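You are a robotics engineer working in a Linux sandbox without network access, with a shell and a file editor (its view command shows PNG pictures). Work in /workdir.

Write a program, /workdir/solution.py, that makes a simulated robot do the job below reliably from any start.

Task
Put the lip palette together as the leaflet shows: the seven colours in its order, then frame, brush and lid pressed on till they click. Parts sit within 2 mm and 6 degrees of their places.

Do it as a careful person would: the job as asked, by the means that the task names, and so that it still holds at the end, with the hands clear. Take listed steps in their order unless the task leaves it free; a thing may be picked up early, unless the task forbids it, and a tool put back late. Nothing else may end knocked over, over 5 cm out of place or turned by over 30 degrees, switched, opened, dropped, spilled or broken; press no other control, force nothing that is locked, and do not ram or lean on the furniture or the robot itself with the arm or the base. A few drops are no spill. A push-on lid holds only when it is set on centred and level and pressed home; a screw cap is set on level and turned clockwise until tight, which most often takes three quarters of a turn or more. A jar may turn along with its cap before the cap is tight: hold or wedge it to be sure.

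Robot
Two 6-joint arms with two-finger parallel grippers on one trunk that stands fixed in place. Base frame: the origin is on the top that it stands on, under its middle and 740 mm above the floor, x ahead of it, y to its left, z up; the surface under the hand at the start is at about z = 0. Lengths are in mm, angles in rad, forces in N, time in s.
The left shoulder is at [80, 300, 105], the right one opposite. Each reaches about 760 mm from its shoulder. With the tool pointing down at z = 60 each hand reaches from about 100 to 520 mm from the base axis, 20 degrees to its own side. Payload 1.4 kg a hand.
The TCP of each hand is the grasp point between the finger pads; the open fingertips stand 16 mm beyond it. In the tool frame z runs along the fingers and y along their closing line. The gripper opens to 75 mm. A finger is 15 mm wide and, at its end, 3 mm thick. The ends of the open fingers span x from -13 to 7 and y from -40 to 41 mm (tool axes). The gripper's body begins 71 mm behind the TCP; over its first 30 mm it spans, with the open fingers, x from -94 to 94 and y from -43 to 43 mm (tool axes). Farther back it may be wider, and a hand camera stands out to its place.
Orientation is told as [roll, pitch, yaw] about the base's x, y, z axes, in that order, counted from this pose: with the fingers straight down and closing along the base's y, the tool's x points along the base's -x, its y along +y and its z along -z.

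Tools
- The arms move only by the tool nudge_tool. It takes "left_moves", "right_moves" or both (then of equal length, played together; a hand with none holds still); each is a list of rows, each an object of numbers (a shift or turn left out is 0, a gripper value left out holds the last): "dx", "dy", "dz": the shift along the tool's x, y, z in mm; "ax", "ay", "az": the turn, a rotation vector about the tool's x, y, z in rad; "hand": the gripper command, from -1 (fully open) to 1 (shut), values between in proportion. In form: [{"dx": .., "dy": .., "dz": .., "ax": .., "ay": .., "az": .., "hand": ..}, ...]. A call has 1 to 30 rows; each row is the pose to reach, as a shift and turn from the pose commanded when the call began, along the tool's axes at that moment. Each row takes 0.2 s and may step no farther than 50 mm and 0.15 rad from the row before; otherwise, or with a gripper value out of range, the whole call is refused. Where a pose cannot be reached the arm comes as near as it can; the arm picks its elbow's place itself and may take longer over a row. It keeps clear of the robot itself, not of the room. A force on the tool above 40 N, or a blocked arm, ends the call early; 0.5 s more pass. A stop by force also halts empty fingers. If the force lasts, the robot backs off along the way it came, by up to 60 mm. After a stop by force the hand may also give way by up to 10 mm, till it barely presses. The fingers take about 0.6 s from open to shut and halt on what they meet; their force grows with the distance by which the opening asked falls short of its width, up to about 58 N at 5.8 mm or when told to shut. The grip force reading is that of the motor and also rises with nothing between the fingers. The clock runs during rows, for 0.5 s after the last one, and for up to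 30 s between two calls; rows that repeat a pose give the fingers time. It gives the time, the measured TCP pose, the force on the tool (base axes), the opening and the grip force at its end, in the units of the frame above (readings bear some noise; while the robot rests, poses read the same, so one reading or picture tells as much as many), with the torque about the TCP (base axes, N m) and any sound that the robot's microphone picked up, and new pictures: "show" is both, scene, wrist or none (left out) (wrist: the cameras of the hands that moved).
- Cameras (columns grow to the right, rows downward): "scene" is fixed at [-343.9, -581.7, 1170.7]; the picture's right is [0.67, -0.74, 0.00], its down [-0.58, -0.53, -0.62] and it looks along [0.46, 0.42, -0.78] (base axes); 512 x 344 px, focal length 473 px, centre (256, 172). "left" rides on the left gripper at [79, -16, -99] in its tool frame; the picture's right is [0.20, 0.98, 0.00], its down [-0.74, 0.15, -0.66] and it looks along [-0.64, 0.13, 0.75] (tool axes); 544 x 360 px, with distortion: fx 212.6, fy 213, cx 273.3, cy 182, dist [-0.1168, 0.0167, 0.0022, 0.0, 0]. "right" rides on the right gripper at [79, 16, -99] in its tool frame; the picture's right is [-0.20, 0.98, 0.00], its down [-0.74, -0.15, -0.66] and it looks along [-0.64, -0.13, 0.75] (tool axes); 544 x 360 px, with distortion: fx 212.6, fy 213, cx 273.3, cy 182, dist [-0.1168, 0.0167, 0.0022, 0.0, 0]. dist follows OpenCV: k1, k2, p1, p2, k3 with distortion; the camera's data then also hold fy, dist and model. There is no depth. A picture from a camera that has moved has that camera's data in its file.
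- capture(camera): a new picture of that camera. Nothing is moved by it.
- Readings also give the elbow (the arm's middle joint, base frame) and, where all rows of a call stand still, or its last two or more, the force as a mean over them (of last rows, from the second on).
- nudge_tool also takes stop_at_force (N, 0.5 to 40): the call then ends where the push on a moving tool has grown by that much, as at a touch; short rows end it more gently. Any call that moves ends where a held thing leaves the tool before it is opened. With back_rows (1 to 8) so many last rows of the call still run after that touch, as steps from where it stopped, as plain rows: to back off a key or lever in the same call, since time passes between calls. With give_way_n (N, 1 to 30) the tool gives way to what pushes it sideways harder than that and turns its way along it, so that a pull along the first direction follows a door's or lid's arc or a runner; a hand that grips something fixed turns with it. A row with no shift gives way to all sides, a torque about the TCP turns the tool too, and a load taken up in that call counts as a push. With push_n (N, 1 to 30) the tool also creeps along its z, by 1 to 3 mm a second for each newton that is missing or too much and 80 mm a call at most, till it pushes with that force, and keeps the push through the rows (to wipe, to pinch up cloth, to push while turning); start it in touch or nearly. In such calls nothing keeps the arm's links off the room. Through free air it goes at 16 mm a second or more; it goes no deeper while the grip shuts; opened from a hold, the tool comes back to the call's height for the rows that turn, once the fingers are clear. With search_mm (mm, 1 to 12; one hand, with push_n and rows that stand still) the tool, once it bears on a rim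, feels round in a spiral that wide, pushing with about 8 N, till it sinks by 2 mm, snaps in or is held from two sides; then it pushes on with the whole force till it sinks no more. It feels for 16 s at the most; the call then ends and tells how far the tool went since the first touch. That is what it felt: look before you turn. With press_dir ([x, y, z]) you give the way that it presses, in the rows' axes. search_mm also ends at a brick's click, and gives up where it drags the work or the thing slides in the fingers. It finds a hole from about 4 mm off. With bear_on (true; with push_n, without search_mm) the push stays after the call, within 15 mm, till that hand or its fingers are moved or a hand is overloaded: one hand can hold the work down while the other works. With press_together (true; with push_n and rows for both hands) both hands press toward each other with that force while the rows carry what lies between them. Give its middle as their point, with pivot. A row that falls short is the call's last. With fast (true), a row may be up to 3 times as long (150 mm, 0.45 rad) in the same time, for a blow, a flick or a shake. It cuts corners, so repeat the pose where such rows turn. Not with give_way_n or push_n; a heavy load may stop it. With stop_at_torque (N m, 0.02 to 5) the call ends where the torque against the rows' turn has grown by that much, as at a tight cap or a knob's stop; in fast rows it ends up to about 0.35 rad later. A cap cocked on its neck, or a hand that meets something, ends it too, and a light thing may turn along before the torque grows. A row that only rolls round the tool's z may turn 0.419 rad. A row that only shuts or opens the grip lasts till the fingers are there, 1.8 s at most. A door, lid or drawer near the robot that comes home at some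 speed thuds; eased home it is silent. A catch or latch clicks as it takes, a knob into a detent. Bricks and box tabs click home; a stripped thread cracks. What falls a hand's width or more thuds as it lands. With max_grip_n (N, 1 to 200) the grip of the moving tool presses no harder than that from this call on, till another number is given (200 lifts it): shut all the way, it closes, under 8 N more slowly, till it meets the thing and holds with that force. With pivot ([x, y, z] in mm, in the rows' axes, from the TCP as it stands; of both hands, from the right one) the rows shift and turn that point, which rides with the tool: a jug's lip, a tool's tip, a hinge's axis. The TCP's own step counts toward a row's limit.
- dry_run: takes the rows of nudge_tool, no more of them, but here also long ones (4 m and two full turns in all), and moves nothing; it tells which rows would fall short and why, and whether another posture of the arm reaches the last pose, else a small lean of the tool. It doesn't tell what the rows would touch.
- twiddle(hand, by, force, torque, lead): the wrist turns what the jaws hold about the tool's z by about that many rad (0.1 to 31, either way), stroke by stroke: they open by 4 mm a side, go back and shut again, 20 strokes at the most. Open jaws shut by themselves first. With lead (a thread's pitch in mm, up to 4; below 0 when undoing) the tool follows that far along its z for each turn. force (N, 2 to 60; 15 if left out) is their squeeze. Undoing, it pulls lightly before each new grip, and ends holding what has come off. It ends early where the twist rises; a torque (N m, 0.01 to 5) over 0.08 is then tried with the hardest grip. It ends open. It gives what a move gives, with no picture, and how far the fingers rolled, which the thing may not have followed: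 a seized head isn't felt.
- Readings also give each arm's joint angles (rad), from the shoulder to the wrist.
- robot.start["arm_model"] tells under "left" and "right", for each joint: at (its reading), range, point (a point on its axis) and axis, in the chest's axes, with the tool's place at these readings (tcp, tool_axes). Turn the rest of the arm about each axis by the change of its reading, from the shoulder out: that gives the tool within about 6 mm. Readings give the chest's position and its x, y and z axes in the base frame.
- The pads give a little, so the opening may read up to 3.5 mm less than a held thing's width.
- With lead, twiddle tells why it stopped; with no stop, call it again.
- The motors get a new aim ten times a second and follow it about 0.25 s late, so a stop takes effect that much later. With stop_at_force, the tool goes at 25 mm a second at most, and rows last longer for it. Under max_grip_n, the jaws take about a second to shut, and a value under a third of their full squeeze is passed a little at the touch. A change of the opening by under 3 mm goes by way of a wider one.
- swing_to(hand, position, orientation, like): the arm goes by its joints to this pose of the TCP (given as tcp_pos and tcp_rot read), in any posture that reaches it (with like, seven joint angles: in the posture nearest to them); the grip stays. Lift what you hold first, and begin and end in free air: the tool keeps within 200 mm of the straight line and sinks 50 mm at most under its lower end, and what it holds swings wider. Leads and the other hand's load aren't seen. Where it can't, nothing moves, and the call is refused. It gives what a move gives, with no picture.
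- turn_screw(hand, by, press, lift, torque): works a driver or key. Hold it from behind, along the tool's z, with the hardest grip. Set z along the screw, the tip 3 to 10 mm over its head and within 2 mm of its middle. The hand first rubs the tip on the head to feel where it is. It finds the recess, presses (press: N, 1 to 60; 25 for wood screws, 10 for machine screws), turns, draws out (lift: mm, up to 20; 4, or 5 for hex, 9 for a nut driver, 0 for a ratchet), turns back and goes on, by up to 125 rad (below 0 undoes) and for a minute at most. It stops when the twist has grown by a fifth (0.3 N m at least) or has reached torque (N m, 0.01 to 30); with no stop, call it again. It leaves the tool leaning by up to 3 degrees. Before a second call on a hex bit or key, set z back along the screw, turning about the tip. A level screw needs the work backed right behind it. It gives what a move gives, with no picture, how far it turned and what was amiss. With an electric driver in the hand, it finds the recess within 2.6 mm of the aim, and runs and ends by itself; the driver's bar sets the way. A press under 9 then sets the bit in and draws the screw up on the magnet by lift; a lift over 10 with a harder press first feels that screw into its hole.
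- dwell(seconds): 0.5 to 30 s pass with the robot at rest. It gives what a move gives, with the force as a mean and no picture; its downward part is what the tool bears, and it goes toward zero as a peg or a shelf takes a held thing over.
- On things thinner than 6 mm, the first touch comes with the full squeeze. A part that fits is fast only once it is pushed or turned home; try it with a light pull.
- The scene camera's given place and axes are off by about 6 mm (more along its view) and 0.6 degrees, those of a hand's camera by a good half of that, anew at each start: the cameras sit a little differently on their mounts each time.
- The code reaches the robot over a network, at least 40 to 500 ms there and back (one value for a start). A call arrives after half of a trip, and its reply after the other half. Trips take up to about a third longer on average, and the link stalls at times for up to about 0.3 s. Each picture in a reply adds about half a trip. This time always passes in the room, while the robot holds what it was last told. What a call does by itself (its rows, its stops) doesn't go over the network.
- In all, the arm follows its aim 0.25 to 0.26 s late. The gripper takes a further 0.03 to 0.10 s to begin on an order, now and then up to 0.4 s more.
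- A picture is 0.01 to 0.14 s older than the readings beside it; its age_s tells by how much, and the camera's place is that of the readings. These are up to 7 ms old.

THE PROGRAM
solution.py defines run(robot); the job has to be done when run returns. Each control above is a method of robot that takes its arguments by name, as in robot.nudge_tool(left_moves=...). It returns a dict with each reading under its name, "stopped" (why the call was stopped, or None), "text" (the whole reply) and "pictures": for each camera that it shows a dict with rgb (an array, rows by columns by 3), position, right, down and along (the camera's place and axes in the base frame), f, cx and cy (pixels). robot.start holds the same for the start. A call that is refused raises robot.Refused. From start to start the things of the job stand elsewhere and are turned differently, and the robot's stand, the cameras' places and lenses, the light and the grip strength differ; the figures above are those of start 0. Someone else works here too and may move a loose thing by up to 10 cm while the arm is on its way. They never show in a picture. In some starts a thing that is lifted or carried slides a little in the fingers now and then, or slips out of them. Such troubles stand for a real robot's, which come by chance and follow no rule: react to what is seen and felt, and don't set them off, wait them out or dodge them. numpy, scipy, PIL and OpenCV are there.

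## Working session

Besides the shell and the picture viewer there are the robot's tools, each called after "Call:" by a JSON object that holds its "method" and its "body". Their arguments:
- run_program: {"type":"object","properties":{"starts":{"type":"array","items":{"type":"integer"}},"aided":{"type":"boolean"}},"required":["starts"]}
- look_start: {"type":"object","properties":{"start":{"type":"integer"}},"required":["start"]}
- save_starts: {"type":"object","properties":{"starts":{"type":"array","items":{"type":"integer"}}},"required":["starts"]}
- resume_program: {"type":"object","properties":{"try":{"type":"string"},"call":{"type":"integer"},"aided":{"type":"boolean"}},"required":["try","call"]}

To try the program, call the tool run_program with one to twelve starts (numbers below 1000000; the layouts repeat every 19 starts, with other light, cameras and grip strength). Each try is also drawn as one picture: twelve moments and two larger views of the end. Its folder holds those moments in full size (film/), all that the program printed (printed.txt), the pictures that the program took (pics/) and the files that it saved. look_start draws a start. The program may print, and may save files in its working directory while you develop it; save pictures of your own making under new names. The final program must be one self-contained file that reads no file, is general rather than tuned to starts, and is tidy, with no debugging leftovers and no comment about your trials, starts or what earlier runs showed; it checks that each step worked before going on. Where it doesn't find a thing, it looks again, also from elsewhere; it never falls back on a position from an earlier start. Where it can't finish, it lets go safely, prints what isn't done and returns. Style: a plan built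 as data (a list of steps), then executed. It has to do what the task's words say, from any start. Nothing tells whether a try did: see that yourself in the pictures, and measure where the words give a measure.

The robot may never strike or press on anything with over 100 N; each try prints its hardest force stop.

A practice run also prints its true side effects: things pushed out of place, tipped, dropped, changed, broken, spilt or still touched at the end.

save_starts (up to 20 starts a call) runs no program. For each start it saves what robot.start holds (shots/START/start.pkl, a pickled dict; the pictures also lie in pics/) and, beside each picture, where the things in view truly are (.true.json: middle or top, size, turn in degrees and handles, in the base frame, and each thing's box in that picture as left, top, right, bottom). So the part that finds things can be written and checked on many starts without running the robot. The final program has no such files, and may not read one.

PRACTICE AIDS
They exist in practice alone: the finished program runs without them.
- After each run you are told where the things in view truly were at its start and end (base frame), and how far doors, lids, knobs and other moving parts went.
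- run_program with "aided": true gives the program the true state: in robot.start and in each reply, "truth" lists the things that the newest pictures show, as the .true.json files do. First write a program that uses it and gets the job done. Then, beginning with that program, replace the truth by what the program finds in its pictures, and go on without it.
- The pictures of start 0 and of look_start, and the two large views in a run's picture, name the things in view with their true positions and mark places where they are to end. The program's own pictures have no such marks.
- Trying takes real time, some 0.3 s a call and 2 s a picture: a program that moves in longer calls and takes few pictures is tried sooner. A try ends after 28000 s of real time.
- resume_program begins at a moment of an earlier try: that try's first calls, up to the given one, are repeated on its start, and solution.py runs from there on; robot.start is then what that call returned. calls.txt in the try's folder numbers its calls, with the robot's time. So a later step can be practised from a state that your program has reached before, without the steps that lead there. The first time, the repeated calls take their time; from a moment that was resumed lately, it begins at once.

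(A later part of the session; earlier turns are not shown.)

```bash
cd /workdir && cat src/20_view.py src/25_search.py
```

```text
# ---------------------------------------------------------------- pictures

TABLE_GREEN = (106, 112, 94)
Edges = namedtuple("Edges", "slopes offsets strengths")
Fit = namedtuple("Fit", "pose step covariance quality count merit")


def sample(image, pixels):
    grid = pixels.reshape(-1, pixels.shape[-2], 2).astype(np.float32)
    values = cv2.remap(image, grid, None, cv2.INTER_LINEAR, borderMode=cv2.BORDER_REPLICATE)
    return values.reshape(pixels.shape[:-1] + image.shape[2:])


def behind(points, eye, low, high, start=0):
    """Which points the box hides from the eye; with a start below 0, also those in front of it."""
    rays = eye - points + 1e-9
    first, second = (low - points) / rays, (high - points) / rays
    leaves = np.minimum(np.maximum(first, second).min(-1), 1)
    return leaves > np.maximum(np.minimum(first, second).max(-1), start) + 1e-3


def table_colour(rgb):
    """The colour of the green table: that of the least red among the lit parts of the picture."""
    small = cv2.resize(rgb, None, fx=0.25, fy=0.25, interpolation=cv2.INTER_AREA).reshape(-1, 3) + 1
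    small = small[small.mean(1) > 0.6 * np.median(small.mean(1))]
    redness = small[:, 0] / small[:, 1]
    return np.median(small[redness <= np.percentile(redness, 15)], 0)


def tints(rgb):
    """Colours as light, red and blue."""
    red, green, blue = np.moveaxis(np.log(rgb + 12), -1, 0)
    return np.stack([np.sqrt(rgb.mean(-1)) / 4, 3 * (red - green), 1.5 * (blue - green)], -1)


class View:
    """One picture of a hand camera, with the arm's readings at that moment."""

    def __init__(self, picture, arm, joints, width):
        self.arm, self.joints, self.width = arm, joints, width
        self.focal = np.array([picture["f"], picture.get("fy", picture["f"])])
        self.centre = np.array([picture["cx"], picture["cy"]])
        self.distortion = np.array(picture.get("dist", np.zeros(5)))
        rgb = np.asarray(picture["rgb"], np.float32)
        self.size = np.array(rgb.shape[1::-1])
        self.rgb = (rgb * (TABLE_GREEN / table_colour(rgb))).astype(np.float32)
        self.channels = tints(cv2.GaussianBlur(self.rgb, (0, 0), 0.6))
        self.channels[..., 0] = tints(self.rgb)[..., 0]
        self.hidden = np.zeros(rgb.shape[:2], np.float32)
        self.seen, self.missed = set(), set()

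    def project(self, points):
        depth = np.maximum(points[..., 2], 1e-3)
        x, y = np.clip(points[..., 0] / depth, -9, 9), np.clip(points[..., 1] / depth, -9, 9)
        k1, k2, p1, p2, k3 = self.distortion
        square = x * x + y * y
        gain = 1 + square * (k1 + square * (k2 + square * k3))
        return self.centre + self.focal * np.stack(
            [x * gain + 2 * p1 * x * y + p2 * (square + 2 * x * x),
             y * gain + p1 * (square + 2 * y * y) + 2 * p2 * x * y], -1)

    def shows(self, pixels):
        inside = ((pixels > 3) & (pixels < self.size - 4)).all(-1)
        return inside & (sample(self.hidden, np.clip(pixels, 0, 4000)) < 0.1)

    def colours(self, frame, points):
        """The tints at a frame's points, the frame given in the camera's axes, and which of them show."""
        points = apply(frame, points)
        pixels = self.project(points)
        return sample(self.channels, pixels), self.shows(pixels) & (points[..., 2] > 20)

    def hide_gripper(self, tool):
        """Masks fingers and body, given the tool's pose in the camera's axes."""
        side, half = self.arm.camera_side, self.width / 2
        solids = [list(product((-60, 8), (-half - 26, half + 26), (-72, -95))),
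                  list(product((-60, 8), (-side * (half + 24), side * (45 - half)), (-64, -95)))]
        for tip, knee, shoulder, top, _, root in finger_corners(side, self.width):
            heel = tip - (7, 2.5 * np.sign(tip[1]), -0.5)
            solids += [[tip, knee, root, heel], [knee, shoulder, top, root, top - (0, 0, 25), root - (0, 0, 25)]]
        for corners in solids:
            outline = np.concatenate([np.linspace(*ends, 6) for ends in product(apply(tool, corners), repeat=2)])
            cv2.fillConvexPoly(self.hidden, cv2.convexHull(self.project(outline).round().astype(np.int32)), 1.0)
        self.hidden[int(self.size[1] * 0.84):, 90:-90] = 1
        self.hidden = cv2.dilate(self.hidden, np.ones((5, 5)))

    def edge_points(self, shape, frame, blockers=()):
        """The shape's edge points in its own axes, their pixels, and which of them can be seen."""
        eye = inverse(frame)[:3, 3]
        rays = eye - shape.points
        points = shape.points + shape.radius[:, None] * unit(np.cross(rays, shape.along))
        pixels = self.project(apply(frame, points))
        seen = ((rays * shape.facing).sum(1) >= 0) & ((rays * shape.also).sum(1) >= 0)
        seen &= self.shows(pixels)
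        for low, high in shape.solids:
            seen &= ~behind(points, eye, low, high, -1 if shape.outline_only else 0)
        for place, low, high in blockers:
            back = inverse(place)
            seen &= ~behind(apply(back @ frame, points), back[:3, 3], low, high)
        return points, pixels, seen

    def edges(self, shape, frame, reach, blockers):
        """Seeks edges across each of the shape's edge points, up to reach pixels away."""
        points, pixels, seen = self.edge_points(shape, frame, blockers)
        if seen.sum() < 8:
            return None
        points, pixels, change = points[seen], pixels[seen], shape.change[seen]
        rates = np.stack([(self.project(apply(frame, points + 0.05 * axis)) - pixels) / 0.05
                          for axis in np.eye(3)], -1)
        along = unit(np.einsum("nij,nj->ni", rates, shape.along[seen]))
        across = along[:, ::-1] * (-1, 1)
        outward = np.where(shape.radius[seen, None] != 0, points - shape.points[seen], shape.outward[seen])
        across *= np.sign(np.einsum("ni,nij,nj->n", across, rates, outward))[:, None]
        slopes = np.einsum("ni,nij->nj", across, rates)
        steps = np.arange(-reach - 1, reach + 1.01, 0.5)
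        line = pixels[:, None] + across[:, None] * steps[:, None]
        spread = np.arange(-shape.span, shape.span + 0.1)
        profile = sum(sample(self.channels, line + along[:, None] * k) for k in spread) / len(spread)
        rise = profile[:, 2:] - profile[:, :-2]
        response = np.where(change.any(1)[:, None], (rise * change[:, None]).sum(2),
                            np.linalg.norm(rise, axis=2))
        before, here, after = response[:, :-2], response[:, 1:-1], response[:, 2:]
        offsets = steps[2:-2] + 0.25 * (before - after) / np.minimum(before + after - 2 * here, -1e-6)
        peaks = np.where((here >= before) & (here > after) & self.shows(line[:, 2:-2]), here, 0).clip(0)
        best = np.argsort(-peaks, 1)[:, :int(2 + reach / 3)]
        peaks, offsets = (np.take_along_axis(values, best, 1) for values in (peaks, offsets))
        strengths = peaks ** 2 / (peaks ** 2 + shape.contrast ** 2 + (0.25 * peaks[:, :1]) ** 2)
        return Edges(np.c_[slopes, np.cross(points, slopes)], np.where(peaks > 0, offsets, 0), strengths)

    def locate(self, shape, guess, covariance, blockers=(), starts=40):
        """Fits the shape near a guess of its pose in the camera's axes. Gives a Fit or None."""
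        first = self.edges(shape, guess, 2, blockers)
        if first is None:
            return None
        prior = np.linalg.inv(covariance)
        spread = np.sqrt(np.einsum("ni,ij,nj->n", first.slopes, covariance, first.slopes))
        spread = np.percentile(spread, 80)
        found = self.edges(shape, guess, int(np.clip(2.5 * spread + 2, 3, 26)), blockers)
        random = np.random.default_rng(0).standard_normal((starts * 12, 6))
        steps = np.r_[np.zeros((1, 6)), 1.2 * random @ np.linalg.cholesky(covariance).T]
        blur = np.clip(spread / 3, 1, 3)
        steps = steps[np.argsort(-settle(found, steps, prior, 0, blur)[1])[:starts]]
        for width in np.geomspace(blur, 0.7, 6):
            steps, merits = settle(found, steps, prior, 0, width, True)
        chosen = []
        for step in steps[np.argsort(-merits)]:
            if len(chosen) < 3 and all(np.std(found.slopes @ (step - other)) > 1 for other in chosen):
                chosen.append(step)
        fits = [self.polish(shape, guess, step, prior, blockers) for step in chosen]
        return max(filter(None, fits), key=lambda fit: fit.merit, default=None)

    def polish(self, shape, guess, step, prior, blockers):
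        frame = shifted(guess, step)
        for reach, widths in ((5, (1.6, 1.2, 1.0)), (3, (0.9, 0.7, 0.6)), (2, (0.6, 0.5))):
            found = self.edges(shape, frame, reach, blockers)
            if found is None:
                return None
            mean, steps = step_between(frame, guess), np.zeros((1, 6))
            for width in widths:
                steps, _ = settle(found, steps, prior, mean, width, True)
            frame = shifted(frame, steps[0])
        misses = found.offsets - (found.slopes @ steps[0])[:, None]
        likely = found.strengths * np.exp(-misses ** 2 / (2 * 0.7 ** 2))
        weights = likely / (likely.sum(1, keepdims=True) + 0.15)
        information = found.slopes.T @ (found.slopes * weights.sum(1)[:, None])
        covariance = np.linalg.inv(information + np.diag([1e-4] * 3 + [1.0] * 3))
        rest = covariance @ found.slopes.T @ (weights * misses).sum(1)
        depth = np.r_[inverse(frame)[:3, 3] * shape.scale_doubt, 0, 0, 0]
        covariance = covariance + np.diag(np.repeat(shape.noise, 3) ** 2) + np.outer(depth, depth)
        away = step_between(guess, frame)
        hits = likely.max(1)
        return Fit(frame, rest, covariance, hits.mean(), len(hits),
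                   (hits - 0.3).sum() - 0.25 * min(away @ prior @ away, 40))


def settle(edges, steps, prior, mean, width, improve=False):
    """Rates pose steps by the edges near them; if asked, first draws each toward those edges."""
    misses = edges.offsets - (steps @ edges.slopes.T)[..., None]
    likely = edges.strengths * np.exp(-misses ** 2 / (2 * width ** 2))
    away = steps - mean
    merits = likely.max(2).sum(1) - 0.25 * np.einsum("hi,ij,hj->h", away, prior, away)
    if improve:
        weights = likely / (likely.sum(2, keepdims=True) + 0.15) / max(width, 1) ** 2
        normal = (edges.slopes.T * weights.sum(2)[:, None]) @ edges.slopes + prior
        pull = (weights * misses).sum(2) @ edges.slopes - away @ prior
        steps = steps + np.linalg.solve(normal, pull[..., None])[..., 0]
    return steps, merits
# ---------------------------------------------------------------- searching a picture

Lead = namedtuple("Lead", "score view frame")
CELL = 3.3
# Glare adds white light to a colour; the more of it a reading needs, the less likely that reading is.
GLARES, GLARE_COSTS = np.array([0, 0.06, 0.15, 0.3, 0.6, 1.2, 2.5]), np.array([0, 0.5, 1, 2, 3, 5, 7])
GLARE = np.array([120, 115, 108])


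def colour_costs(tint, colours=COLOURS):
    """How badly tints match each of the pans' colours."""
    costs = {}
    for colour in colours:
        expected = tints((np.array(COLOURS[colour]) ** 2.2 + GLARES[:, None] * GLARE ** 2.2) ** (1 / 2.2))
        misses = (tint[..., None, :] - expected) / ((0.22, 0.11, 0.05) + np.abs(expected) * (0, 0.06, 0.06))
        costs[colour] = ((misses ** 2).sum(-1) + GLARE_COSTS).min(-1)
    return costs


def from_above(view, camera, height):
    """The picture as a map of the level at that height: its points, their tints, and which show."""
    middle = camera[:2, 3] + 90 * unit(camera[:2, 2])
    points = grid(*(np.arange(-280, 280, CELL) + centre for centre in middle), height)
    image, shown = view.colours(inverse(camera), points)
    shown &= np.linalg.norm(points[..., :2] - camera[:2, 3], axis=-1) < 2.2 * camera[2, 3]
    return points, cv2.GaussianBlur(image, (0, 0), 1.0), shown


def moved(padded, margin, offset):
    x, y = np.rint(offset).astype(int) + margin
    return padded[y:padded.shape[0] - 2 * margin + y, x:padded.shape[1] - 2 * margin + x]


def sketch_scores(image, shown, shape):
    """For each place on the map, how well the shape's sketch matches there, and at which yaw."""
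    slopes, change = 2.6 * np.array(np.gradient(image, axis=(1, 0))), shape.change[0]
    slopes = (slopes @ change)[None] if change.any() else np.moveaxis(slopes, -1, 0)
    slopes, shown = np.ascontiguousarray(slopes, np.float32), cv2.erode(shown.astype(np.float32), np.ones((5, 5)))
    margin = int(np.linalg.norm(shape.half) / CELL) + 4
    totals = np.zeros((len(shape.yaws),) + shown.shape, np.float32)
    for total, yaw in zip(totals, shape.yaws):
        rotation = turn([0, 0, yaw])[:2, :2].astype(np.float32)
        parts = [slopes[:, 0] * x + slopes[:, 1] * y for x, y in rotation.T]
        sizes = [np.sqrt((part ** 2).sum(0)) for part in parts]
        for axis, sign in product((0, 1), (-1, 1)):
            rise = (sign * parts[axis][0] if change.any() else sizes[axis]) - 0.7 * sizes[1 - axis]
            rise = np.maximum(rise, 0) ** 2
            hits = cv2.dilate(rise / (rise + (2 * shape.contrast) ** 2), np.ones((3, 3)))
            side = shape.sketch[shape.sketch[:, 2 + axis] == sign, :2]
            hits = (hits - 0.3) * shown * (0.2, 0.3)[axis] / max(len(side), 1)
            hits = cv2.copyMakeBorder(hits, *[margin] * 4, cv2.BORDER_CONSTANT)
            for point in side:
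                total += moved(hits, margin, rotation @ point / CELL)
    return totals.max(0), shape.yaws[totals.argmax(0)]


def spot_scores(image, shown, colour):
    """For each place on the map, how much it looks like a spot of a pan's size in that colour."""
    padded = cv2.copyMakeBorder(image, *[10] * 4, cv2.BORDER_REPLICATE)
    costs = np.full(shown.shape, 50.0, np.float32)
    hopeful = shown & (np.linalg.norm(image - tints(np.array(TABLE_GREEN)), axis=2) > 0.4)
    costs[hopeful] = colour_costs(image[hopeful], [colour])[colour].clip(0, 50)
    ring = [np.abs(image - moved(padded, 10, 9 * turn([0, 0, angle])[:2, 0])) @ (0.4, 1, 1.5)
            for angle in np.arange(12) * np.pi / 6]
    standing_out = np.minimum(np.sort(ring, 0)[3] / 0.5, 1)
    return cv2.GaussianBlur(standing_out * (1 - costs / 50), (0, 0), 1.5), np.zeros(shown.shape)


def leads(view, camera, thing, height, allowed):
    """The level poses at which a picture most likely shows the thing, each with its score."""
    points, image, shown = from_above(view, camera, height + thing.shape.sketch_height)
    scores, yaws = (spot_scores(image, shown, thing.name) if thing.name in COLOURS
                    else sketch_scores(image, shown, thing.shape))
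    summits = (scores >= cv2.dilate(scores, np.ones((7, 7)))) & (scores > 0.08)
    frames = [flat(*point[:2], height, yaw) for point, yaw in zip(points[summits], yaws[summits])]
    best = [i for i in np.argsort(-scores[summits]) if allowed(frames[i])][:3]
    return [Lead(scores[summits][i] * 0.7 ** rank, view, frames[i]) for rank, i in enumerate(best)]


def read_order(view, page):
    """The colours from left to right in the page's drawing from above, or None if not legible."""
    points = grid(np.arange(80, 216), np.arange(40, 101))
    image, shown = view.colours(page, points)
    light, sides = np.log(image[..., 0] + 0.1), []
    for size, outward, distance in (((3, 21), (1, 0), 45.7), ((81, 3), (0, 1), 13.2)):
        strips = cv2.copyMakeBorder(cv2.blur(light, size), *[50] * 4, cv2.BORDER_REPLICATE)
        for way in (np.array(outward), -np.array(outward)):
            sides.append(moved(strips, 50, way * (distance + 2)) - moved(strips, 50, way * (distance - 2)))
    inked = np.min(sides, 0) * cv2.erode(shown.astype(np.uint8), np.ones((33, 99)), borderValue=0)
    row, column = np.unravel_index(inked.argmax(), inked.shape)
    if inked[row, column] < 0.06:
        return None
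    columns = np.rint(column + 12.07 * np.arange(-3, 4)).astype(int)
    printed = np.array([image[row:row + 6, x - 1:x + 2].mean((0, 1)) for x in columns])
    printed, real = ((colours - colours.mean(0)) / colours.std(0)
                     for colours in (printed, tints(np.array(list(COLOURS.values())))))
    costs = ((printed[:, None] - real) ** 2).sum(2)
    order = costs.argmin(1)
    legible = len(set(order)) == len(COLOURS) and costs.min(1).max() < 0.5
    return [list(COLOURS)[index] for index in order] if legible else None
```

```bash
cd /workdir && cat src/30_arm.py src/40_world.py src/50_plan.py
```

```text
# ---------------------------------------------------------------- arms

JOINTS = [0, 1, 3, 4, 5, 6]


def read_pose(reading, name):
    rotation = Rotation.from_euler("xyz", reading[name + "_tcp_rot"]).as_matrix() @ TOOL_DOWN
    return pose(rotation, reading[name + "_tcp_pos"])


class Chain:
    """The kinematics of one arm as its motors tell them."""

    def __init__(self, start, name):
        model = start["arm_model"][name]
        chest = pose(np.array(start["chest axes"]).T, start["chest position"])
        self.name, self.side = name, 1 if name == "left" else -1
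        self.axes = unit(np.array(model["axis"])[JOINTS] @ chest[:3, :3].T)
        self.points = apply(chest, np.array(model["point"])[JOINTS])
        self.at, self.limits = np.array(model["at"])[JOINTS], np.array(model["range"])[JOINTS]
        axes = Rotation.from_matrix(np.array(model["tool_axes"]).T).as_matrix()
        self.tool = chest @ pose(axes, model["tcp"])
        picture = start["pictures"][name]
        axes = Rotation.from_matrix(np.array([picture[k] for k in ("right", "down", "along")]).T)
        self.mount = inverse(read_pose(start, name)) @ pose(axes.as_matrix(), picture["position"])
        self.camera_side = int(np.sign(self.mount[1, 3]))
        wrist = self.points[5] + self.axes[5] * (self.axes[5] @ (self.points[4] - self.points[5]))
        self.wrist = apply(inverse(self.tool), wrist)
        links = np.diff(np.r_[self.points[1:4], [wrist]], axis=0)
        radial = np.cross(self.axes[1], (0, 0, 1))
        self.links = links[:, 2] + 1j * (links @ radial)
        self.links *= np.exp(-1j * np.cumsum(self.at[1:4]))
        self.shoulder = self.points[1, 2] + 1j * ((self.points[1] - self.points[0]) @ radial)
        self.zero = np.zeros(6)
        self.zero = self.at - self.solve(self.tool)
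        self.limits[2, 0] = self.zero[2] - np.angle(self.links[1] / self.links[0]) + 0.1

    def forward(self, joints):
        """The tool's pose, and the base-frame step that a turn of each joint gives it."""
        frame, twists = np.eye(4), []
        for axis, point, angle in zip(self.axes, self.points, joints - self.at):
            now = frame[:3, :3] @ axis
            twists.append(np.r_[np.cross(apply(frame, point), now), now])
            rotation = turn(axis * angle)
            frame = frame @ pose(rotation, point - rotation @ point)
        return frame @ self.tool, np.array(twists).T

    def solve(self, frames):
        """Joint angles (elbow up) for one tool pose or many; NaN where the arm is too short."""
        x_axis, z_axis = frames[..., :3, 0], frames[..., :3, 2]
        wrist = frames[..., :3, :3] @ self.wrist + frames[..., :3, 3]
        away = wrist[..., :2] - self.points[0, :2]
        bearing = np.arctan2(away[..., 1], away[..., 0])
        normal = np.stack([-np.sin(bearing), np.cos(bearing), 0 * bearing], -1)
        swivel = unit(np.cross(z_axis, normal))
        pitch = np.pi + np.arctan2(-swivel[..., 2], (swivel[..., :2] * unit(away)).sum(-1))
        span = (wrist[..., 2] + 1j * np.linalg.norm(away, axis=-1) - self.shoulder
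                - self.links[2] * np.exp(1j * pitch))
        upper, fore = np.abs(self.links[:2])
        cosine = (np.abs(span) ** 2 - upper ** 2 - fore ** 2) / (2 * upper * fore)
        bend = np.arccos(np.where(np.abs(cosine) < 1, cosine, np.nan))
        shoulder = np.angle(span) - np.angle(upper + fore * np.exp(1j * bend)) - np.angle(self.links[0])
        elbow = bend - np.angle(self.links[1] / self.links[0])
        roll = np.arctan2((np.cross(swivel, -x_axis) * z_axis).sum(-1), -(swivel * x_axis).sum(-1))
        tilt = np.arccos(np.clip(-self.side * (z_axis * normal).sum(-1), -1, 1))
        return self.zero + np.stack([-self.side * bearing, shoulder, elbow, pitch - shoulder - elbow,
                                     tilt, -self.side * roll], -1)

    def slack(self, joints):
        """How far the joints are from the nearest end of their ranges; -1 where out of reach."""
        room = np.minimum(joints - self.limits[:, 0], self.limits[:, 1] - joints)
        return np.nan_to_num(room.min(-1), nan=-1.0)

    def read(self, reading):
        told = np.array(reading[self.name + "_joint angles"])[JOINTS]
        solved = self.solve(read_pose(reading, self.name))
        return (told + solved) / 2 if np.abs(told - solved).max() < 0.01 else told


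class Arm(Chain):
    """One arm with the joint angles that it was told to take and what it last read."""

    def __init__(self, start, name):
        super().__init__(start, name)
        self.aim, self.opening, self.astray, self.parked = self.read(start), 75.0, True, False
        self.note(start)

    def note(self, reading):
        self.joints, self.width = self.read(reading), reading[self.name + "_width"]
        self.force = np.array(reading[self.name + "_wrist_force"])

    def rows(self, path):
        told = self.forward(self.aim)[0]
        return [dict(zip(("dx", "dy", "dz", "ax", "ay", "az"),
                         step_between(told, self.forward(joints)[0]).tolist()),
                     hand=1 - self.opening / 37.5) for joints in path]
# ---------------------------------------------------------------- what is known of the world

# An arm's errors: base shift and tilt, joint offsets, joint gains, passing joint play, camera mount.
BASE, OFFSETS, GAINS, PLAY, MOUNT = (slice(i, i + 6) for i in range(0, 30, 6))
PLAY_SPREAD = np.array([0.004, 0.004, 0.004, 0.005, 0.005, 0.006])
ARM_SPREAD = np.r_[[15] * 3, [0.02] * 3, [0.045] * 6, [0.025] * 6, PLAY_SPREAD, 2, 2, 4.5, [0.004] * 3]


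class Thing:
    """A part and its pose: on the table, in a hand (parent: the arm) or in the case."""

    def __init__(self, name, index):
        self.name, self.shape, self.slots = name, SHAPES[name], slice(index, index + 6)
        self.pose = self.parent = None


class World:
    """Kalman filter over the errors of both arms and the poses of all things."""

    def __init__(self, arms):
        self.slots = {arm: slice(30 * i, 30 * i + 30) for i, arm in enumerate(arms)}
        self.errors = {arm: np.zeros(30) for arm in arms}
        self.joints = {arm: arm.at for arm in arms}
        self.things = {name: Thing(name, 30 * len(arms) + 6 * i) for i, name in enumerate(SHAPES)}
        spread = np.r_[np.tile(ARM_SPREAD, len(arms)), np.zeros(6 * len(SHAPES))]
        self.covariance, self.size = np.diag(spread ** 2), len(spread)
        for arm in arms:
            tool, rates = self.tool(arm, arm.at)
            self.update((adjoint(inverse(tool)) @ rates)[:3], np.zeros(3), np.eye(3) * 5.0 ** 2)

    def known(self):
        return [thing for thing in self.things.values() if thing.pose is not None]

    def tool(self, arm, joints):
        """The tool's true pose, and the base-frame step that each of the filter's numbers gives it."""
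        errors, away = self.errors[arm], joints - arm.at
        frame, twists = arm.forward(joints + errors[OFFSETS] + errors[GAINS] * away + errors[PLAY])
        foot = pose(None, arm.points[0])
        base = shifted(foot, errors[BASE]) @ inverse(foot)
        twists = adjoint(base) @ twists
        rates = np.zeros((6, self.size))
        rates[:, self.slots[arm]] = np.c_[adjoint(base @ foot), twists, twists * away, twists,
                                          np.zeros((6, 6))]
        return base @ frame, rates

    def joints_for(self, arm, frames):
        """The joint readings at which the tool truly has that pose, or each of these poses."""
        errors, foot = self.errors[arm], pose(None, arm.points[0])
        joints = arm.solve(foot @ inverse(shifted(foot, errors[BASE])) @ frames)
        return arm.at + (joints - arm.at - errors[OFFSETS] - errors[PLAY]) / (1 + errors[GAINS])

    def camera(self, arm, joints):
        tool, rates = self.tool(arm, joints)
        camera = tool @ shifted(arm.mount, self.errors[arm][MOUNT])
        rates[:, self.slots[arm]][:, MOUNT] = adjoint(camera)
        return camera, rates

    def holder(self, parent):
        if parent is None:
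            return np.eye(4), np.zeros((6, self.size))
        return self.place(parent) if isinstance(parent, Thing) else self.tool(parent, self.joints[parent])

    def place(self, thing):
        frame, rates = self.holder(thing.parent)
        rates[:, thing.slots] = adjoint(frame @ thing.pose)
        return frame @ thing.pose, rates

    def where(self, thing):
        return self.place(thing)[0]

    def update(self, rates, misses, noise):
        spread = self.covariance @ rates.T
        gain = np.linalg.solve(rates @ spread + noise, spread.T).T
        change = gain @ misses
        self.covariance = self.covariance - gain @ spread.T
        self.covariance = (self.covariance + self.covariance.T) / 2
        for arm, slots in self.slots.items():
            self.errors[arm] = self.errors[arm] + change[slots]
        for thing in self.known():
            thing.pose = shifted(thing.pose, change[thing.slots])

    def moved(self, arm, joints):
        """Lets the joints' play fade with the way that the arm has gone."""
        kept = np.exp(-np.linalg.norm(joints - self.joints[arm]) / 0.8)
        slots = np.arange(self.size)[self.slots[arm]][PLAY]
        self.covariance[slots] *= kept
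        self.covariance[:, slots] *= kept
        self.covariance[slots, slots] += (1 - kept ** 2) * PLAY_SPREAD ** 2
        self.errors[arm][PLAY] *= kept
        self.joints[arm] = joints

    def put(self, thing, frame, spread, parent=None, rates=None):
        """Sets a thing's base-frame pose anew; rates tell how that pose hangs on other numbers."""
        holder, holder_rates = self.holder(parent)
        rows = np.zeros((6, self.size)) if rates is None else adjoint(inverse(frame)) @ (rates - holder_rates)
        cross = rows @ self.covariance
        self.covariance[thing.slots], self.covariance[:, thing.slots] = cross, cross.T
        self.covariance[thing.slots, thing.slots] = cross @ rows.T + np.diag(np.square(spread))
        thing.pose, thing.parent = inverse(holder) @ frame, parent

    def hand_over(self, thing, parent, spread):
        frame, rates = self.place(thing)
        self.put(thing, frame, spread, parent, rates)

    def gripped(self, thing, arm):
        """Takes in that the fingers have shut on the thing and so set it square between them."""
        self.hand_over(thing, arm, [0.2] * 3 + [0.003] * 3)
        self.loosen(thing, (0.3, 5, 0.3, 0.2, 0.015, 0.3), thing.pose)
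        axis = max(np.r_[thing.pose[:3, :2].T, -thing.pose[:3, :2].T], key=lambda axis: axis[1])
        rates = adjoint(thing.pose) @ np.eye(self.size)[thing.slots]
        rates[:3] += np.cross(rates[3:].T, thing.pose[:3, 3]).T
        self.update(rates[[1, 3, 5]], np.array([-thing.pose[1, 3], -axis[2], axis[0]]),
                    np.diag([0.4, 0.02, 0.02]) ** 2)

    def loosen(self, thing, spread, axes=np.eye(4)):
        """Makes a pose less sure, along the thing's own axes or those in which it stands as axes."""
        back = adjoint(pose(axes[:3, :3].T))
        self.covariance[thing.slots, thing.slots] += back @ np.diag(np.square(spread)) @ back.T

    def rest(self, thing, height, spread):
        """Takes in that the thing lies level, with its foot at about that height."""
        frame, rates = self.place(thing)
        rates = adjoint(inverse(pose(None, frame[:3, 3]))) @ rates
        self.update(rates[2:5], np.array([height - frame[2, 3], frame[1, 2], -frame[0, 2]]),
                    np.diag([spread, 0.002, 0.002]) ** 2)

    def expect(self, view, place):
        """A place as the view's camera would have it: pose, rates in its own axes, covariance."""
        (camera, camera_rates), (frame, rates) = self.camera(view.arm, view.joints), place
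        rates = adjoint(inverse(frame)) @ (rates - camera_rates)
        return inverse(camera) @ frame, rates, rates @ self.covariance @ rates.T

    def take_in(self, view, place, fit):
        guess, rates, _ = self.expect(view, place)
        self.update(rates, step_between(guess, fit.pose) + fit.step, fit.covariance)

    def blockers(self, view, thing, guess):
        """Boxes that may hide a thing which is guessed to have that pose in the camera's axes."""
        back = inverse(self.camera(view.arm, view.joints)[0])
        return [(guess @ other.pose if other.parent is thing else back @ self.where(other),
                 low - (2.5, 2.5, 0), high + 2.5)
                for other in self.known() if other is not thing for low, high in other.shape.solids]
# ---------------------------------------------------------------- grips and ways

Grip = namedtuple("Grip", "tool width cost")
Leg = namedtuple("Leg", "arm grip goal cost")
# How high over a part's foot the fingertips end, and how far off its middle they take it.
GRIP_PLACES = {"frame": (3.0, 22), "lid": (4.0, 22), "brush": (-3.0, 0), **dict.fromkeys(COLOURS, (5.3, 0))}
FINGER_END = np.array([[6.5, 0, 15.5], [-5, 0, 15.5]])
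FINGER_ROOM = 15.0


def grips(thing):
    """Ways to hold a part: the tool's pose in the part's axes, leaning about the closing line."""
    tip, offset = GRIP_PLACES[thing.name]
    quarters = range(4) if thing.name in COLOURS else (0, 2)
    for quarter, lean in product(quarters, (0, -0.12, 0.12, -0.24, 0.24, -0.36, 0.36, -0.5, 0.5, 0.7)):
        tool = tool_pose(0, 0, 0, 0, lean)
        ends = apply(tool, FINGER_END)
        tool[:3, 3] = (-offset - ends[:, 0].mean(), 0, tip - ends[:, 2].min())
        yield Grip(flat(yaw=quarter * np.pi / 2) @ tool, 2 * thing.shape.half[1 - quarter % 2],
                   (lean / 0.3) ** 2)


def hand_points(opening):
    finger = np.array([[6.5, 0, 15.5], [-6, 0, 15.5], [6.5, 3, 15.5], [-6, 3, 15.5], [6.5, 5, 3],
                       [-16, 0, 3], [-16, 3, 3], [6.5, 8, -12], [-31, 3, -12], [6.5, 25, -54], [-57, 3, -44]])
    finger = finger + (0, opening / 2, 0)
    body = product(np.linspace(-94, 94, 7), (-43, 0, 43), (-71, -110))
    wrist = product((-90, 0), (-45, 45), (-160, -230))
    return np.r_[finger, finger * (1, -1, 1), list(body), list(wrist)]


def foot_points(shape):
    xs, ys = (np.linspace(-half, half, int(half / 7) + 2) for half in shape.half)
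    return np.array(list(product(xs, ys, [shape.bulk[0][0][2]])))


def clearances(world, frames, points, ignore=()):
    """For each of the frames, how far its points keep from the table, the robot and each thing."""
    spots = np.einsum("nij,pj->npi", frames[:, :3, :3], points) + frames[:, None, :3, 3]
    gaps = [spots[..., 2] + 5, np.linalg.norm(spots[..., :2], axis=-1) - 62]
    for arm in world.slots:
        gaps.append(np.maximum(np.linalg.norm(spots[..., :2] - arm.points[0, :2], axis=-1) - 58,
                               spots[..., 2] - 165))
    for thing in world.known():
        if thing not in ignore and thing.parent not in ignore:
            inside = apply(inverse(world.where(thing)), spots)
            gaps += [box_distance(inside, low, high) for low, high in thing.shape.bulk]
    return np.array([gap.min(1) for gap in gaps]).T


def reach_cost(world, arm, tools, least=0.04):
    """What it costs the arm to come down to these tool poses; infinite where it cannot."""
    slack = np.minimum(*(arm.slack(world.joints_for(arm, flat(z=z) @ tools)) for z in (0, 16)))
    return np.where(slack > least, 3 * np.clip(1 - slack / 0.25, 0, 1) ** 2, np.inf)


def crowd_cost(world, tools, width, ignore):
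    gaps = clearances(world, tools, hand_points(min(width + FINGER_ROOM, 75)), ignore).min(1)
    return np.where(gaps > -2.5, 4 * np.clip(1 - gaps / 5, 0, None) ** 2, np.inf)


def legs(world, thing, starts, goals, into_case):
    """For each pair of a start and a goal pose, the best arm and grip to carry the part."""
    starts, goals = np.broadcast_arrays(starts, goals)
    best = [Leg(None, None, None, np.inf)] * len(starts)
    ignore = (thing, world.things["case"]) if into_case else (thing,)
    for arm, grip in product(world.slots, grips(thing)):
        if into_case and grip.width != 2 * thing.shape.half[1]:
            continue
        costs = (grip.cost * (2 if into_case else 1) + reach_cost(world, arm, starts @ grip.tool)
                 + reach_cost(world, arm, goals @ grip.tool))
        hopeful = np.flatnonzero(costs < [leg.cost for leg in best])
        if len(hopeful):
            costs[hopeful] += sum(crowd_cost(world, ends[hopeful] @ grip.tool, grip.width, ignore)
                                  for ends in (starts, goals))
        for i in hopeful:
            best[i] = min(best[i], Leg(arm, grip, goals[i], costs[i]), key=lambda leg: leg.cost)
    return best


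def held_costs(world, thing, goals, into_case):
    """What it costs the arm that holds a part to set it at each of these poses."""
    tools, lengthwise = goals @ inverse(thing.pose), abs(thing.pose[1, 1]) > 0.7
    ignore = (thing, world.things["case"]) if into_case else (thing,)
    costs = reach_cost(world, thing.parent, tools, 0.01) + crowd_cost(world, tools, thing.parent.width, ignore)
    return costs if lengthwise or not into_case else costs + np.inf


def free_spots(world, thing):
    """Poses on the bare table or a tray's floor with room for the part and the fingers round it."""
    trays = [inverse(world.where(tray)) for tray in world.known() if tray.name in TRAYS]
    spots = []
    for x, y in product(range(140, 441, 50), range(-300, 301, 50)):
        on_tray = any(np.abs(apply(back, (x, y, 0))[:2]).max() < 120 for back in trays)
        height = TRAY_FLOOR * on_tray - thing.shape.bulk[0][0][2]
        spots += [flat(x, y, height, yaw) for yaw in np.arange(6) * np.pi / 6]
    points = foot_points(thing.shape)
    points[:, :2] *= 1 + 16 / thing.shape.half
    spots = np.array(spots)
    return spots[clearances(world, spots, points, (thing,)).min(1) > 3.5]


def choose_leg(world, thing, seats):
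    """The next leg of a part's way: straight to a seat, or to a free spot for a new grip there."""
    start, seats = world.where(thing)[None], world.where(world.things["case"]) @ np.array(seats)
    direct = min(legs(world, thing, start, seats, True), key=lambda leg: leg.cost)
    spots = free_spots(world, thing) if direct.cost > 5 else ()
    if len(spots) == 0:
        return direct, True
    onward = np.min([[leg.cost for leg in legs(world, thing, spots, seat[None], True)] for seat in seats], 0)
    spots, onward = np.r_[spots, spots @ flat(yaw=np.pi)], np.tile(onward, 2)
    first = legs(world, thing, start, spots, False)
    totals = np.array([leg.cost for leg in first]) + onward + 5
    totals += np.linalg.norm(spots[:, :2, 3] - seats[0, :2, 3], axis=1) / 1000
    return (direct, True) if direct.cost <= totals.min() else (first[totals.argmin()], False)
```

```bash
cd /workdir && cat src/55_eyes.py src/60_rig.py
```

```text
# ---------------------------------------------------------------- finding things

Sighting = namedtuple("Sighting", "worth view fit frame")
WORK_AREA = (40, -520), (560, 760)
SEARCH_SLACK = np.diag([0.7, 0.7, 0.7, 0.003, 0.003, 0.003]) ** 2
BRUSH_HEIGHTS = (3.7, 14.0)


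def convincing(fit, least=0.45):
    return fit is not None and fit.count >= 14 and fit.quality >= least and fit.merit >= 3


def off_colour(view, thing, fit):
    """How much the colour of what was fitted speaks against its being this thing."""
    if thing.shape.reddish is not None:
        colours, shown = view.colours(fit.pose, thing.shape.reddish)
        return 30 * (shown.sum() > 3 and np.median(colours[shown][:, 1]) < 0.45)
    if thing.name not in COLOURS:
        return 0
    colours, shown = view.colours(fit.pose, grid(np.linspace(-6, 6, 5), np.linspace(-10, 10, 7), 14))
    if shown.sum() < 6:
        return 10
    costs = colour_costs(np.median(colours[shown], 0))
    return costs[thing.name] + 3 * (costs[thing.name] - min(costs.values()))


class Eyes:
    """Turns pictures into knowledge of the world."""

    def __init__(self, world):
        self.world, self.calibrated = world, set()

    def take(self, arm, picture):
        """Makes a View; an arm's first one also tells how its camera sits toward its fingers."""
        view, world = View(picture, arm, arm.joints, arm.width), self.world
        if arm not in self.calibrated:
            hand = world.tool(arm, arm.joints)
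            guess, _, covariance = world.expect(view, hand)
            fit = view.locate(finger_shape(arm.camera_side, arm.width), guess, covariance)
            if convincing(fit):
                world.take_in(view, hand, fit)
                self.calibrated.add(arm)
        view.hide_gripper(world.expect(view, world.tool(arm, arm.joints))[0])
        return view

    def camera(self, view):
        self.world.moved(view.arm, view.joints)
        return self.world.camera(view.arm, view.joints)[0]

    def track(self, view, thing):
        """Fits a thing where it is believed to be. Gives None unless the picture bears that out."""
        world = self.world
        guess, _, covariance = world.expect(view, world.place(thing))
        if np.linalg.norm(guess[:3, 3]) > 270 + thing.shape.half.max():
            return None
        fit = view.locate(thing.shape, guess, covariance + SEARCH_SLACK, world.blockers(view, thing, guess))
        if convincing(fit):
            miss = step_between(guess, fit.pose) + fit.step
            if max(miss @ np.linalg.solve(covariance + fit.covariance, miss), off_colour(view, thing, fit)) < 25:
                return fit
        if fit is not None and fit.count >= 14:
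            view.missed.add(thing)
        return None

    def follow(self, view, things):
        self.camera(view)
        for thing in things:
            fit = None if thing in view.seen else self.track(view, thing)
            if fit is not None:
                self.accept(view, thing, fit)

    def accept(self, view, thing, fit):
        self.world.take_in(view, self.world.place(thing), fit)
        view.seen.add(thing)
        view.missed.discard(thing)

    def footing(self, thing, frame):
        """The height of a thing that lies at this place, and how unsure its height and tilt are."""
        height, sure = 0.0, True
        foot = apply(frame, foot_points(thing.shape) * (0.8, 0.8, 1))
        for other in self.world.known() if thing.name not in TRAYS + ("leaflet",) else ():
            if other is not thing and other.parent is None and other.name in TRAYS + ("case",):
                over = (np.abs(apply(inverse(self.world.where(other)), foot)[:, :2]) < other.shape.half).all(1)
                if over.any():
                    height = max(height, TRAY_FLOOR if other.name in TRAYS else other.shape.sketch_height + 4)
                    sure = sure and other.name in TRAYS and over.all()
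        if thing.name == "brush":
            return height + np.mean(BRUSH_HEIGHTS), 6.0, 0.002 if sure else 0.06
        return (height, 0.4, 0.002) if sure else (height, 5.0, 0.1)

    def possible(self, view, thing, near, frame):
        """Whether the thing may lie there: in the work area, near its old place, not where another is."""
        point = frame[:2, 3]
        if (point < WORK_AREA[0]).any() or (point > WORK_AREA[1]).any():
            return False
        if near is not None and np.linalg.norm(point - near[:2]) > 160:
            return False
        for other in set(self.world.known()) - view.missed - {thing}:
            on_tray = (other.name in TRAYS) != (thing.name in TRAYS) and thing.name != "leaflet"
            in_case = other.name == "case" or other.parent is not None and not {thing.name, other.name} <= set(COLOURS)
            if not on_tray and not isinstance(other.parent, Arm) and not (in_case and near is not None):
                relative = inverse(frame) @ self.world.where(other)
                if thing.shape.covers(relative) or other.shape.covers(inverse(relative)):
                    return False
        return True

    def try_place(self, view, thing, frame):
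        """Fits the thing at a place that this very picture suggested."""
        world = self.world
        height, unsure, tilt = self.footing(thing, frame)
        eye = self.camera(view)[:3, 3]
        frame = pose(frame[:3, :3], eye + (frame[:3, 3] - eye) * (height - eye[2]) / (frame[2, 3] - eye[2]))
        guess, _, covariance = world.expect(view, (frame, np.zeros((6, world.size))))
        ray, kept = inverse(guess)[:3, 3], np.diag([0.0, 0, 0, 1, 1, 0])
        kept[:3, 2] = ray / ray[2]
        covariance = kept @ (covariance + np.diag([0, 0, unsure, tilt, tilt, 0]) ** 2) @ kept.T
        along = 3 + thing.shape.half / 25
        covariance += np.diag([*along, 0.3, 0.002, 0.002, thing.shape.yaw_doubt]) ** 2
        fit = view.locate(thing.shape, guess, covariance, world.blockers(view, thing, guess))
        if not convincing(fit, thing.shape.least):
            return None
        level = np.linalg.inv(np.linalg.inv(fit.covariance)[np.ix_((0, 1, 5), (0, 1, 5))])
        return fit if np.diag(level)[:2].max() < 3.0 ** 2 else None

    def search(self, views, thing, near=None):
        """The best sighting of the thing in these pictures, or None."""
        height, sightings = {"brush": 12, "frame": 3, "lid": 3}.get(thing.name, 0), []
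        found = [lead for view in views for lead in leads(view, self.camera(view), thing, height,
                                                          partial(self.possible, view, thing, near))]
        found.sort(key=lambda lead: -lead.score)
        for lead, mistake in product(found[:3 + len(views) // 3], thing.shape.mistakes):
            fit = self.try_place(lead.view, thing, lead.frame @ mistake)
            if fit is not None and off_colour(lead.view, thing, fit) < 18:
                sightings.append(Sighting(fit.merit - off_colour(lead.view, thing, fit), lead.view, fit,
                                          self.camera(lead.view) @ fit.pose))

        def backing(one):
            alike = [other for other in sightings if np.linalg.norm((other.frame - one.frame)[:2, 3]) < 9]
            views = {other.view: max(other.worth, 0) for other in sorted(alike, key=lambda other: other.worth)}
            return one.worth + sum(worth for view, worth in views.items() if view is not one.view) / 2

        return max(sightings, key=backing, default=None)

    def adopt(self, thing, sighting):
        """Believes a sighting, whatever was known of the thing before."""
        frame = self.camera(sighting.view) @ sighting.fit.pose
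        height, unsure, tilt = self.footing(thing, frame)
        self.world.put(thing, flat(*frame[:2, 3], height, yaw_of(frame)), (60, 60, unsure, tilt, tilt, 0.5))
        self.accept(sighting.view, thing, sighting.fit)

    def discover(self, views, things, near=None):
        """Searches the pictures for those of the things whose places are not known."""
        for thing in things:
            sighting = self.search(views, thing, near) if thing.pose is None else None
            if sighting is not None:
                self.adopt(thing, sighting)
                for view in views:
                    self.follow(view, [thing])

    def confirm(self, view, thing):
        """Whether a lying thing shows in the picture, where it was or, having been moved, nearby."""
        fit, rival = self.track(view, thing), self.search([view], thing, self.world.where(thing)[:3, 3])
        if rival is not None and (fit is None or rival.fit.merit > 1.15 * fit.merit + 3):
            self.adopt(thing, rival)
        elif fit is not None:
            self.accept(view, thing, fit)
        return thing in view.seen

    def follow_held(self, view, thing):
        """Whether a held thing shows in the picture; it may have slid in the fingers."""
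        for slide in (0, 3, 8):
            self.world.loosen(thing, (slide, 0, slide, 0, slide / 30, 0), thing.pose)
            self.follow(view, [thing])
            if thing in view.seen or thing not in view.missed:
                break
        return thing in view.seen
# ---------------------------------------------------------------- moving and looking

# A fading shake of the joints, in senses that hardly move the tool, lets them settle despite friction.
SHAKE = np.array([1, 1, -1.2, 1, 1, 1]) / 1000
PARK = (210, 590, 130, 1.57, 0)


class Trouble(Exception):
    """Something did not go as planned; the step has to look and plan again."""


class Unreachable(Trouble):
    """The arm has no way to a pose, and has not moved."""


def require(condition, complaint, kind=Trouble):
    if not condition:
        raise kind(complaint)


def shaken(path):
    sizes = [11] * len(path) + [12, 10, 8, 6, 0]
    return [joints + SHAKE * size * (-1) ** i
            for i, (joints, size) in enumerate(zip(path + path[-1:] * 5, sizes))]


def joint_line(start, end):
    return list(np.linspace(start, end, 2 + int(np.abs(end - start).max() / 0.06))[1:])


def mirrored(arm, x, y, z, yaw, pitch):
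    return tool_pose(x, arm.side * y, z, arm.side * yaw, pitch)


class Rig:
    """Moves the arms through the world as it is known, and keeps that knowledge up to date."""

    def __init__(self, robot):
        self.robot = robot
        self.arms = [Arm(robot.start, name) for name in ("left", "right")]
        self.world = World(self.arms)
        self.eyes, self.heard = Eyes(self.world), ""

    def tool(self, arm):
        return self.world.tool(arm, arm.joints)[0]

    def held(self, arm):
        return next((thing for thing in self.world.known() if thing.parent is arm), None)

    def note(self, arm, reply):
        arm.note(reply)
        self.world.moved(arm, arm.joints)
        self.heard += " ".join(line for line in reply["text"].splitlines() if "heard" in line)

    def play(self, arm, path, picture=False, **options):
        """Runs through the joint rows; if asked, gives the View from where they end."""
        if len(path) > 30:
            self.play(arm, path[:30], **options)
            return self.play(arm, path[30:], picture, **options)
        options[arm.name + "_moves"] = arm.rows(path)
        reply = self.robot.nudge_tool(**options, show="wrist" if picture else "none")
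        self.note(arm, reply)
        arm.aim = path[-1]
        if reply["stopped"] or "push_n" in options or np.abs(arm.joints - arm.aim).max() > 0.2:
            arm.aim, arm.astray = arm.joints, True
            require(not reply["stopped"], f"the {arm.name} arm was stopped: {reply['stopped']}")
        return self.eyes.take(arm, reply["pictures"][arm.name]) if picture else None

    def align(self, arm):
        """Makes the commanded pose known again, by commanding it outright."""
        frame = arm.forward(arm.aim)[0]
        angles = Rotation.from_matrix(frame[:3, :3] @ TOOL_DOWN).as_euler("xyz")
        with suppress(self.robot.Refused):
            self.note(arm, self.robot.swing_to(
                hand=arm.name, position=frame[:3, 3].tolist(), orientation=angles.tolist(),
                like=np.insert(arm.aim, 2, 0).tolist()))
            arm.astray = False

    def reachable(self, arm, target):
        """Joint angles for the target, with the tool leaning outward as far as it has to."""
        outward = unit(np.r_[target[:2, 3] - arm.points[0, :2], 0])
        for lean in np.arange(0, 0.5, 0.02):
            leaning = pose(turn(lean * np.cross(outward, (0, 0, 1))) @ target[:3, :3], target[:3, 3])
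            joints = self.world.joints_for(arm, leaning)
            if arm.slack(joints) > 0.02:
                return joints
        raise Unreachable(f"the {arm.name} arm cannot reach {target[:3, 3].round()}")

    def line(self, arm, target, stride=20):
        start = self.world.tool(arm, arm.aim)[0]
        step = step_between(start, target)
        count = 1 + int(max(np.linalg.norm(step[:3]) / stride, np.linalg.norm(step[3:]) / 0.08))
        return [self.reachable(arm, shifted(start, step * (i + 1) / count)) for i in range(count)]

    def move(self, arm, target, picture=False, stride=10):
        """Goes straight to the target and settles there."""
        return self.play(arm, shaken(self.line(arm, target, stride)), picture)

    def grip(self, arm, opening, **options):
        arm.opening = opening
        self.play(arm, [arm.aim] * (4 if opening else 8), **options)

    def travel(self, arm, target, picture=False):
        """Lifts, crosses the table as low as is safe, and comes down to the target."""
        for other in self.arms:
            if other is not arm and not other.parked:
                self.park(other)
        return self.cross(arm, target, picture)

    def park(self, arm):
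        self.cross(arm, mirrored(arm, *PARK))
        arm.parked = True

    def cross(self, arm, target, picture=False):
        thing, start, arm.parked = self.held(arm), self.world.tool(arm, arm.aim)[0], False
        points = hand_points(arm.width if thing else 75)
        points = np.r_[points, apply(thing.pose, foot_points(thing.shape))] if thing else points

        def lifted(frame, height):
            return flat(z=max(0, height - apply(frame, points)[:, 2].min())) @ frame

        ways = []
        for height, radius in product((30, 42, 60, 90), (None, 320, 250)):
            with suppress(Trouble):
                stops = [self.reachable(arm, lifted(frame, height)) for frame in (start, target)]
                if radius:
                    middle = self.world.tool(arm, np.mean(stops, 0))[0]
                    middle[:2, 3] = arm.points[0, :2] + radius * unit(middle[:2, 3] - arm.points[0, :2])
                    stops.insert(1, self.reachable(arm, lifted(middle, height)))
                path = stops[:1] + sum(map(joint_line, stops, stops[1:]), [])
                frames = np.array([self.world.tool(arm, joints)[0] for joints in path])
                gaps = clearances(self.world, frames, points, (arm,)).min(1)
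                ways.append((min(gaps.min(), 9), -len(ways), frames[0], path))
                if gaps.min() >= 9:
                    break
        require(ways, f"the {arm.name} arm has no way to {target[:3, 3].round()}", Unreachable)
        gap, _, top, path = max(ways)
        require(gap > -2, f"the {arm.name} arm has no free way to {target[:3, 3].round()}", Unreachable)
        rise = self.line(arm, top)
        if arm.astray:
            self.play(arm, rise)
            self.align(arm)
            rise = []
        path = rise + path[1:] + joint_line(path[-1], self.reachable(arm, target))
        return self.play(arm, path[:-1] + shaken(path[-1:]), picture)
```

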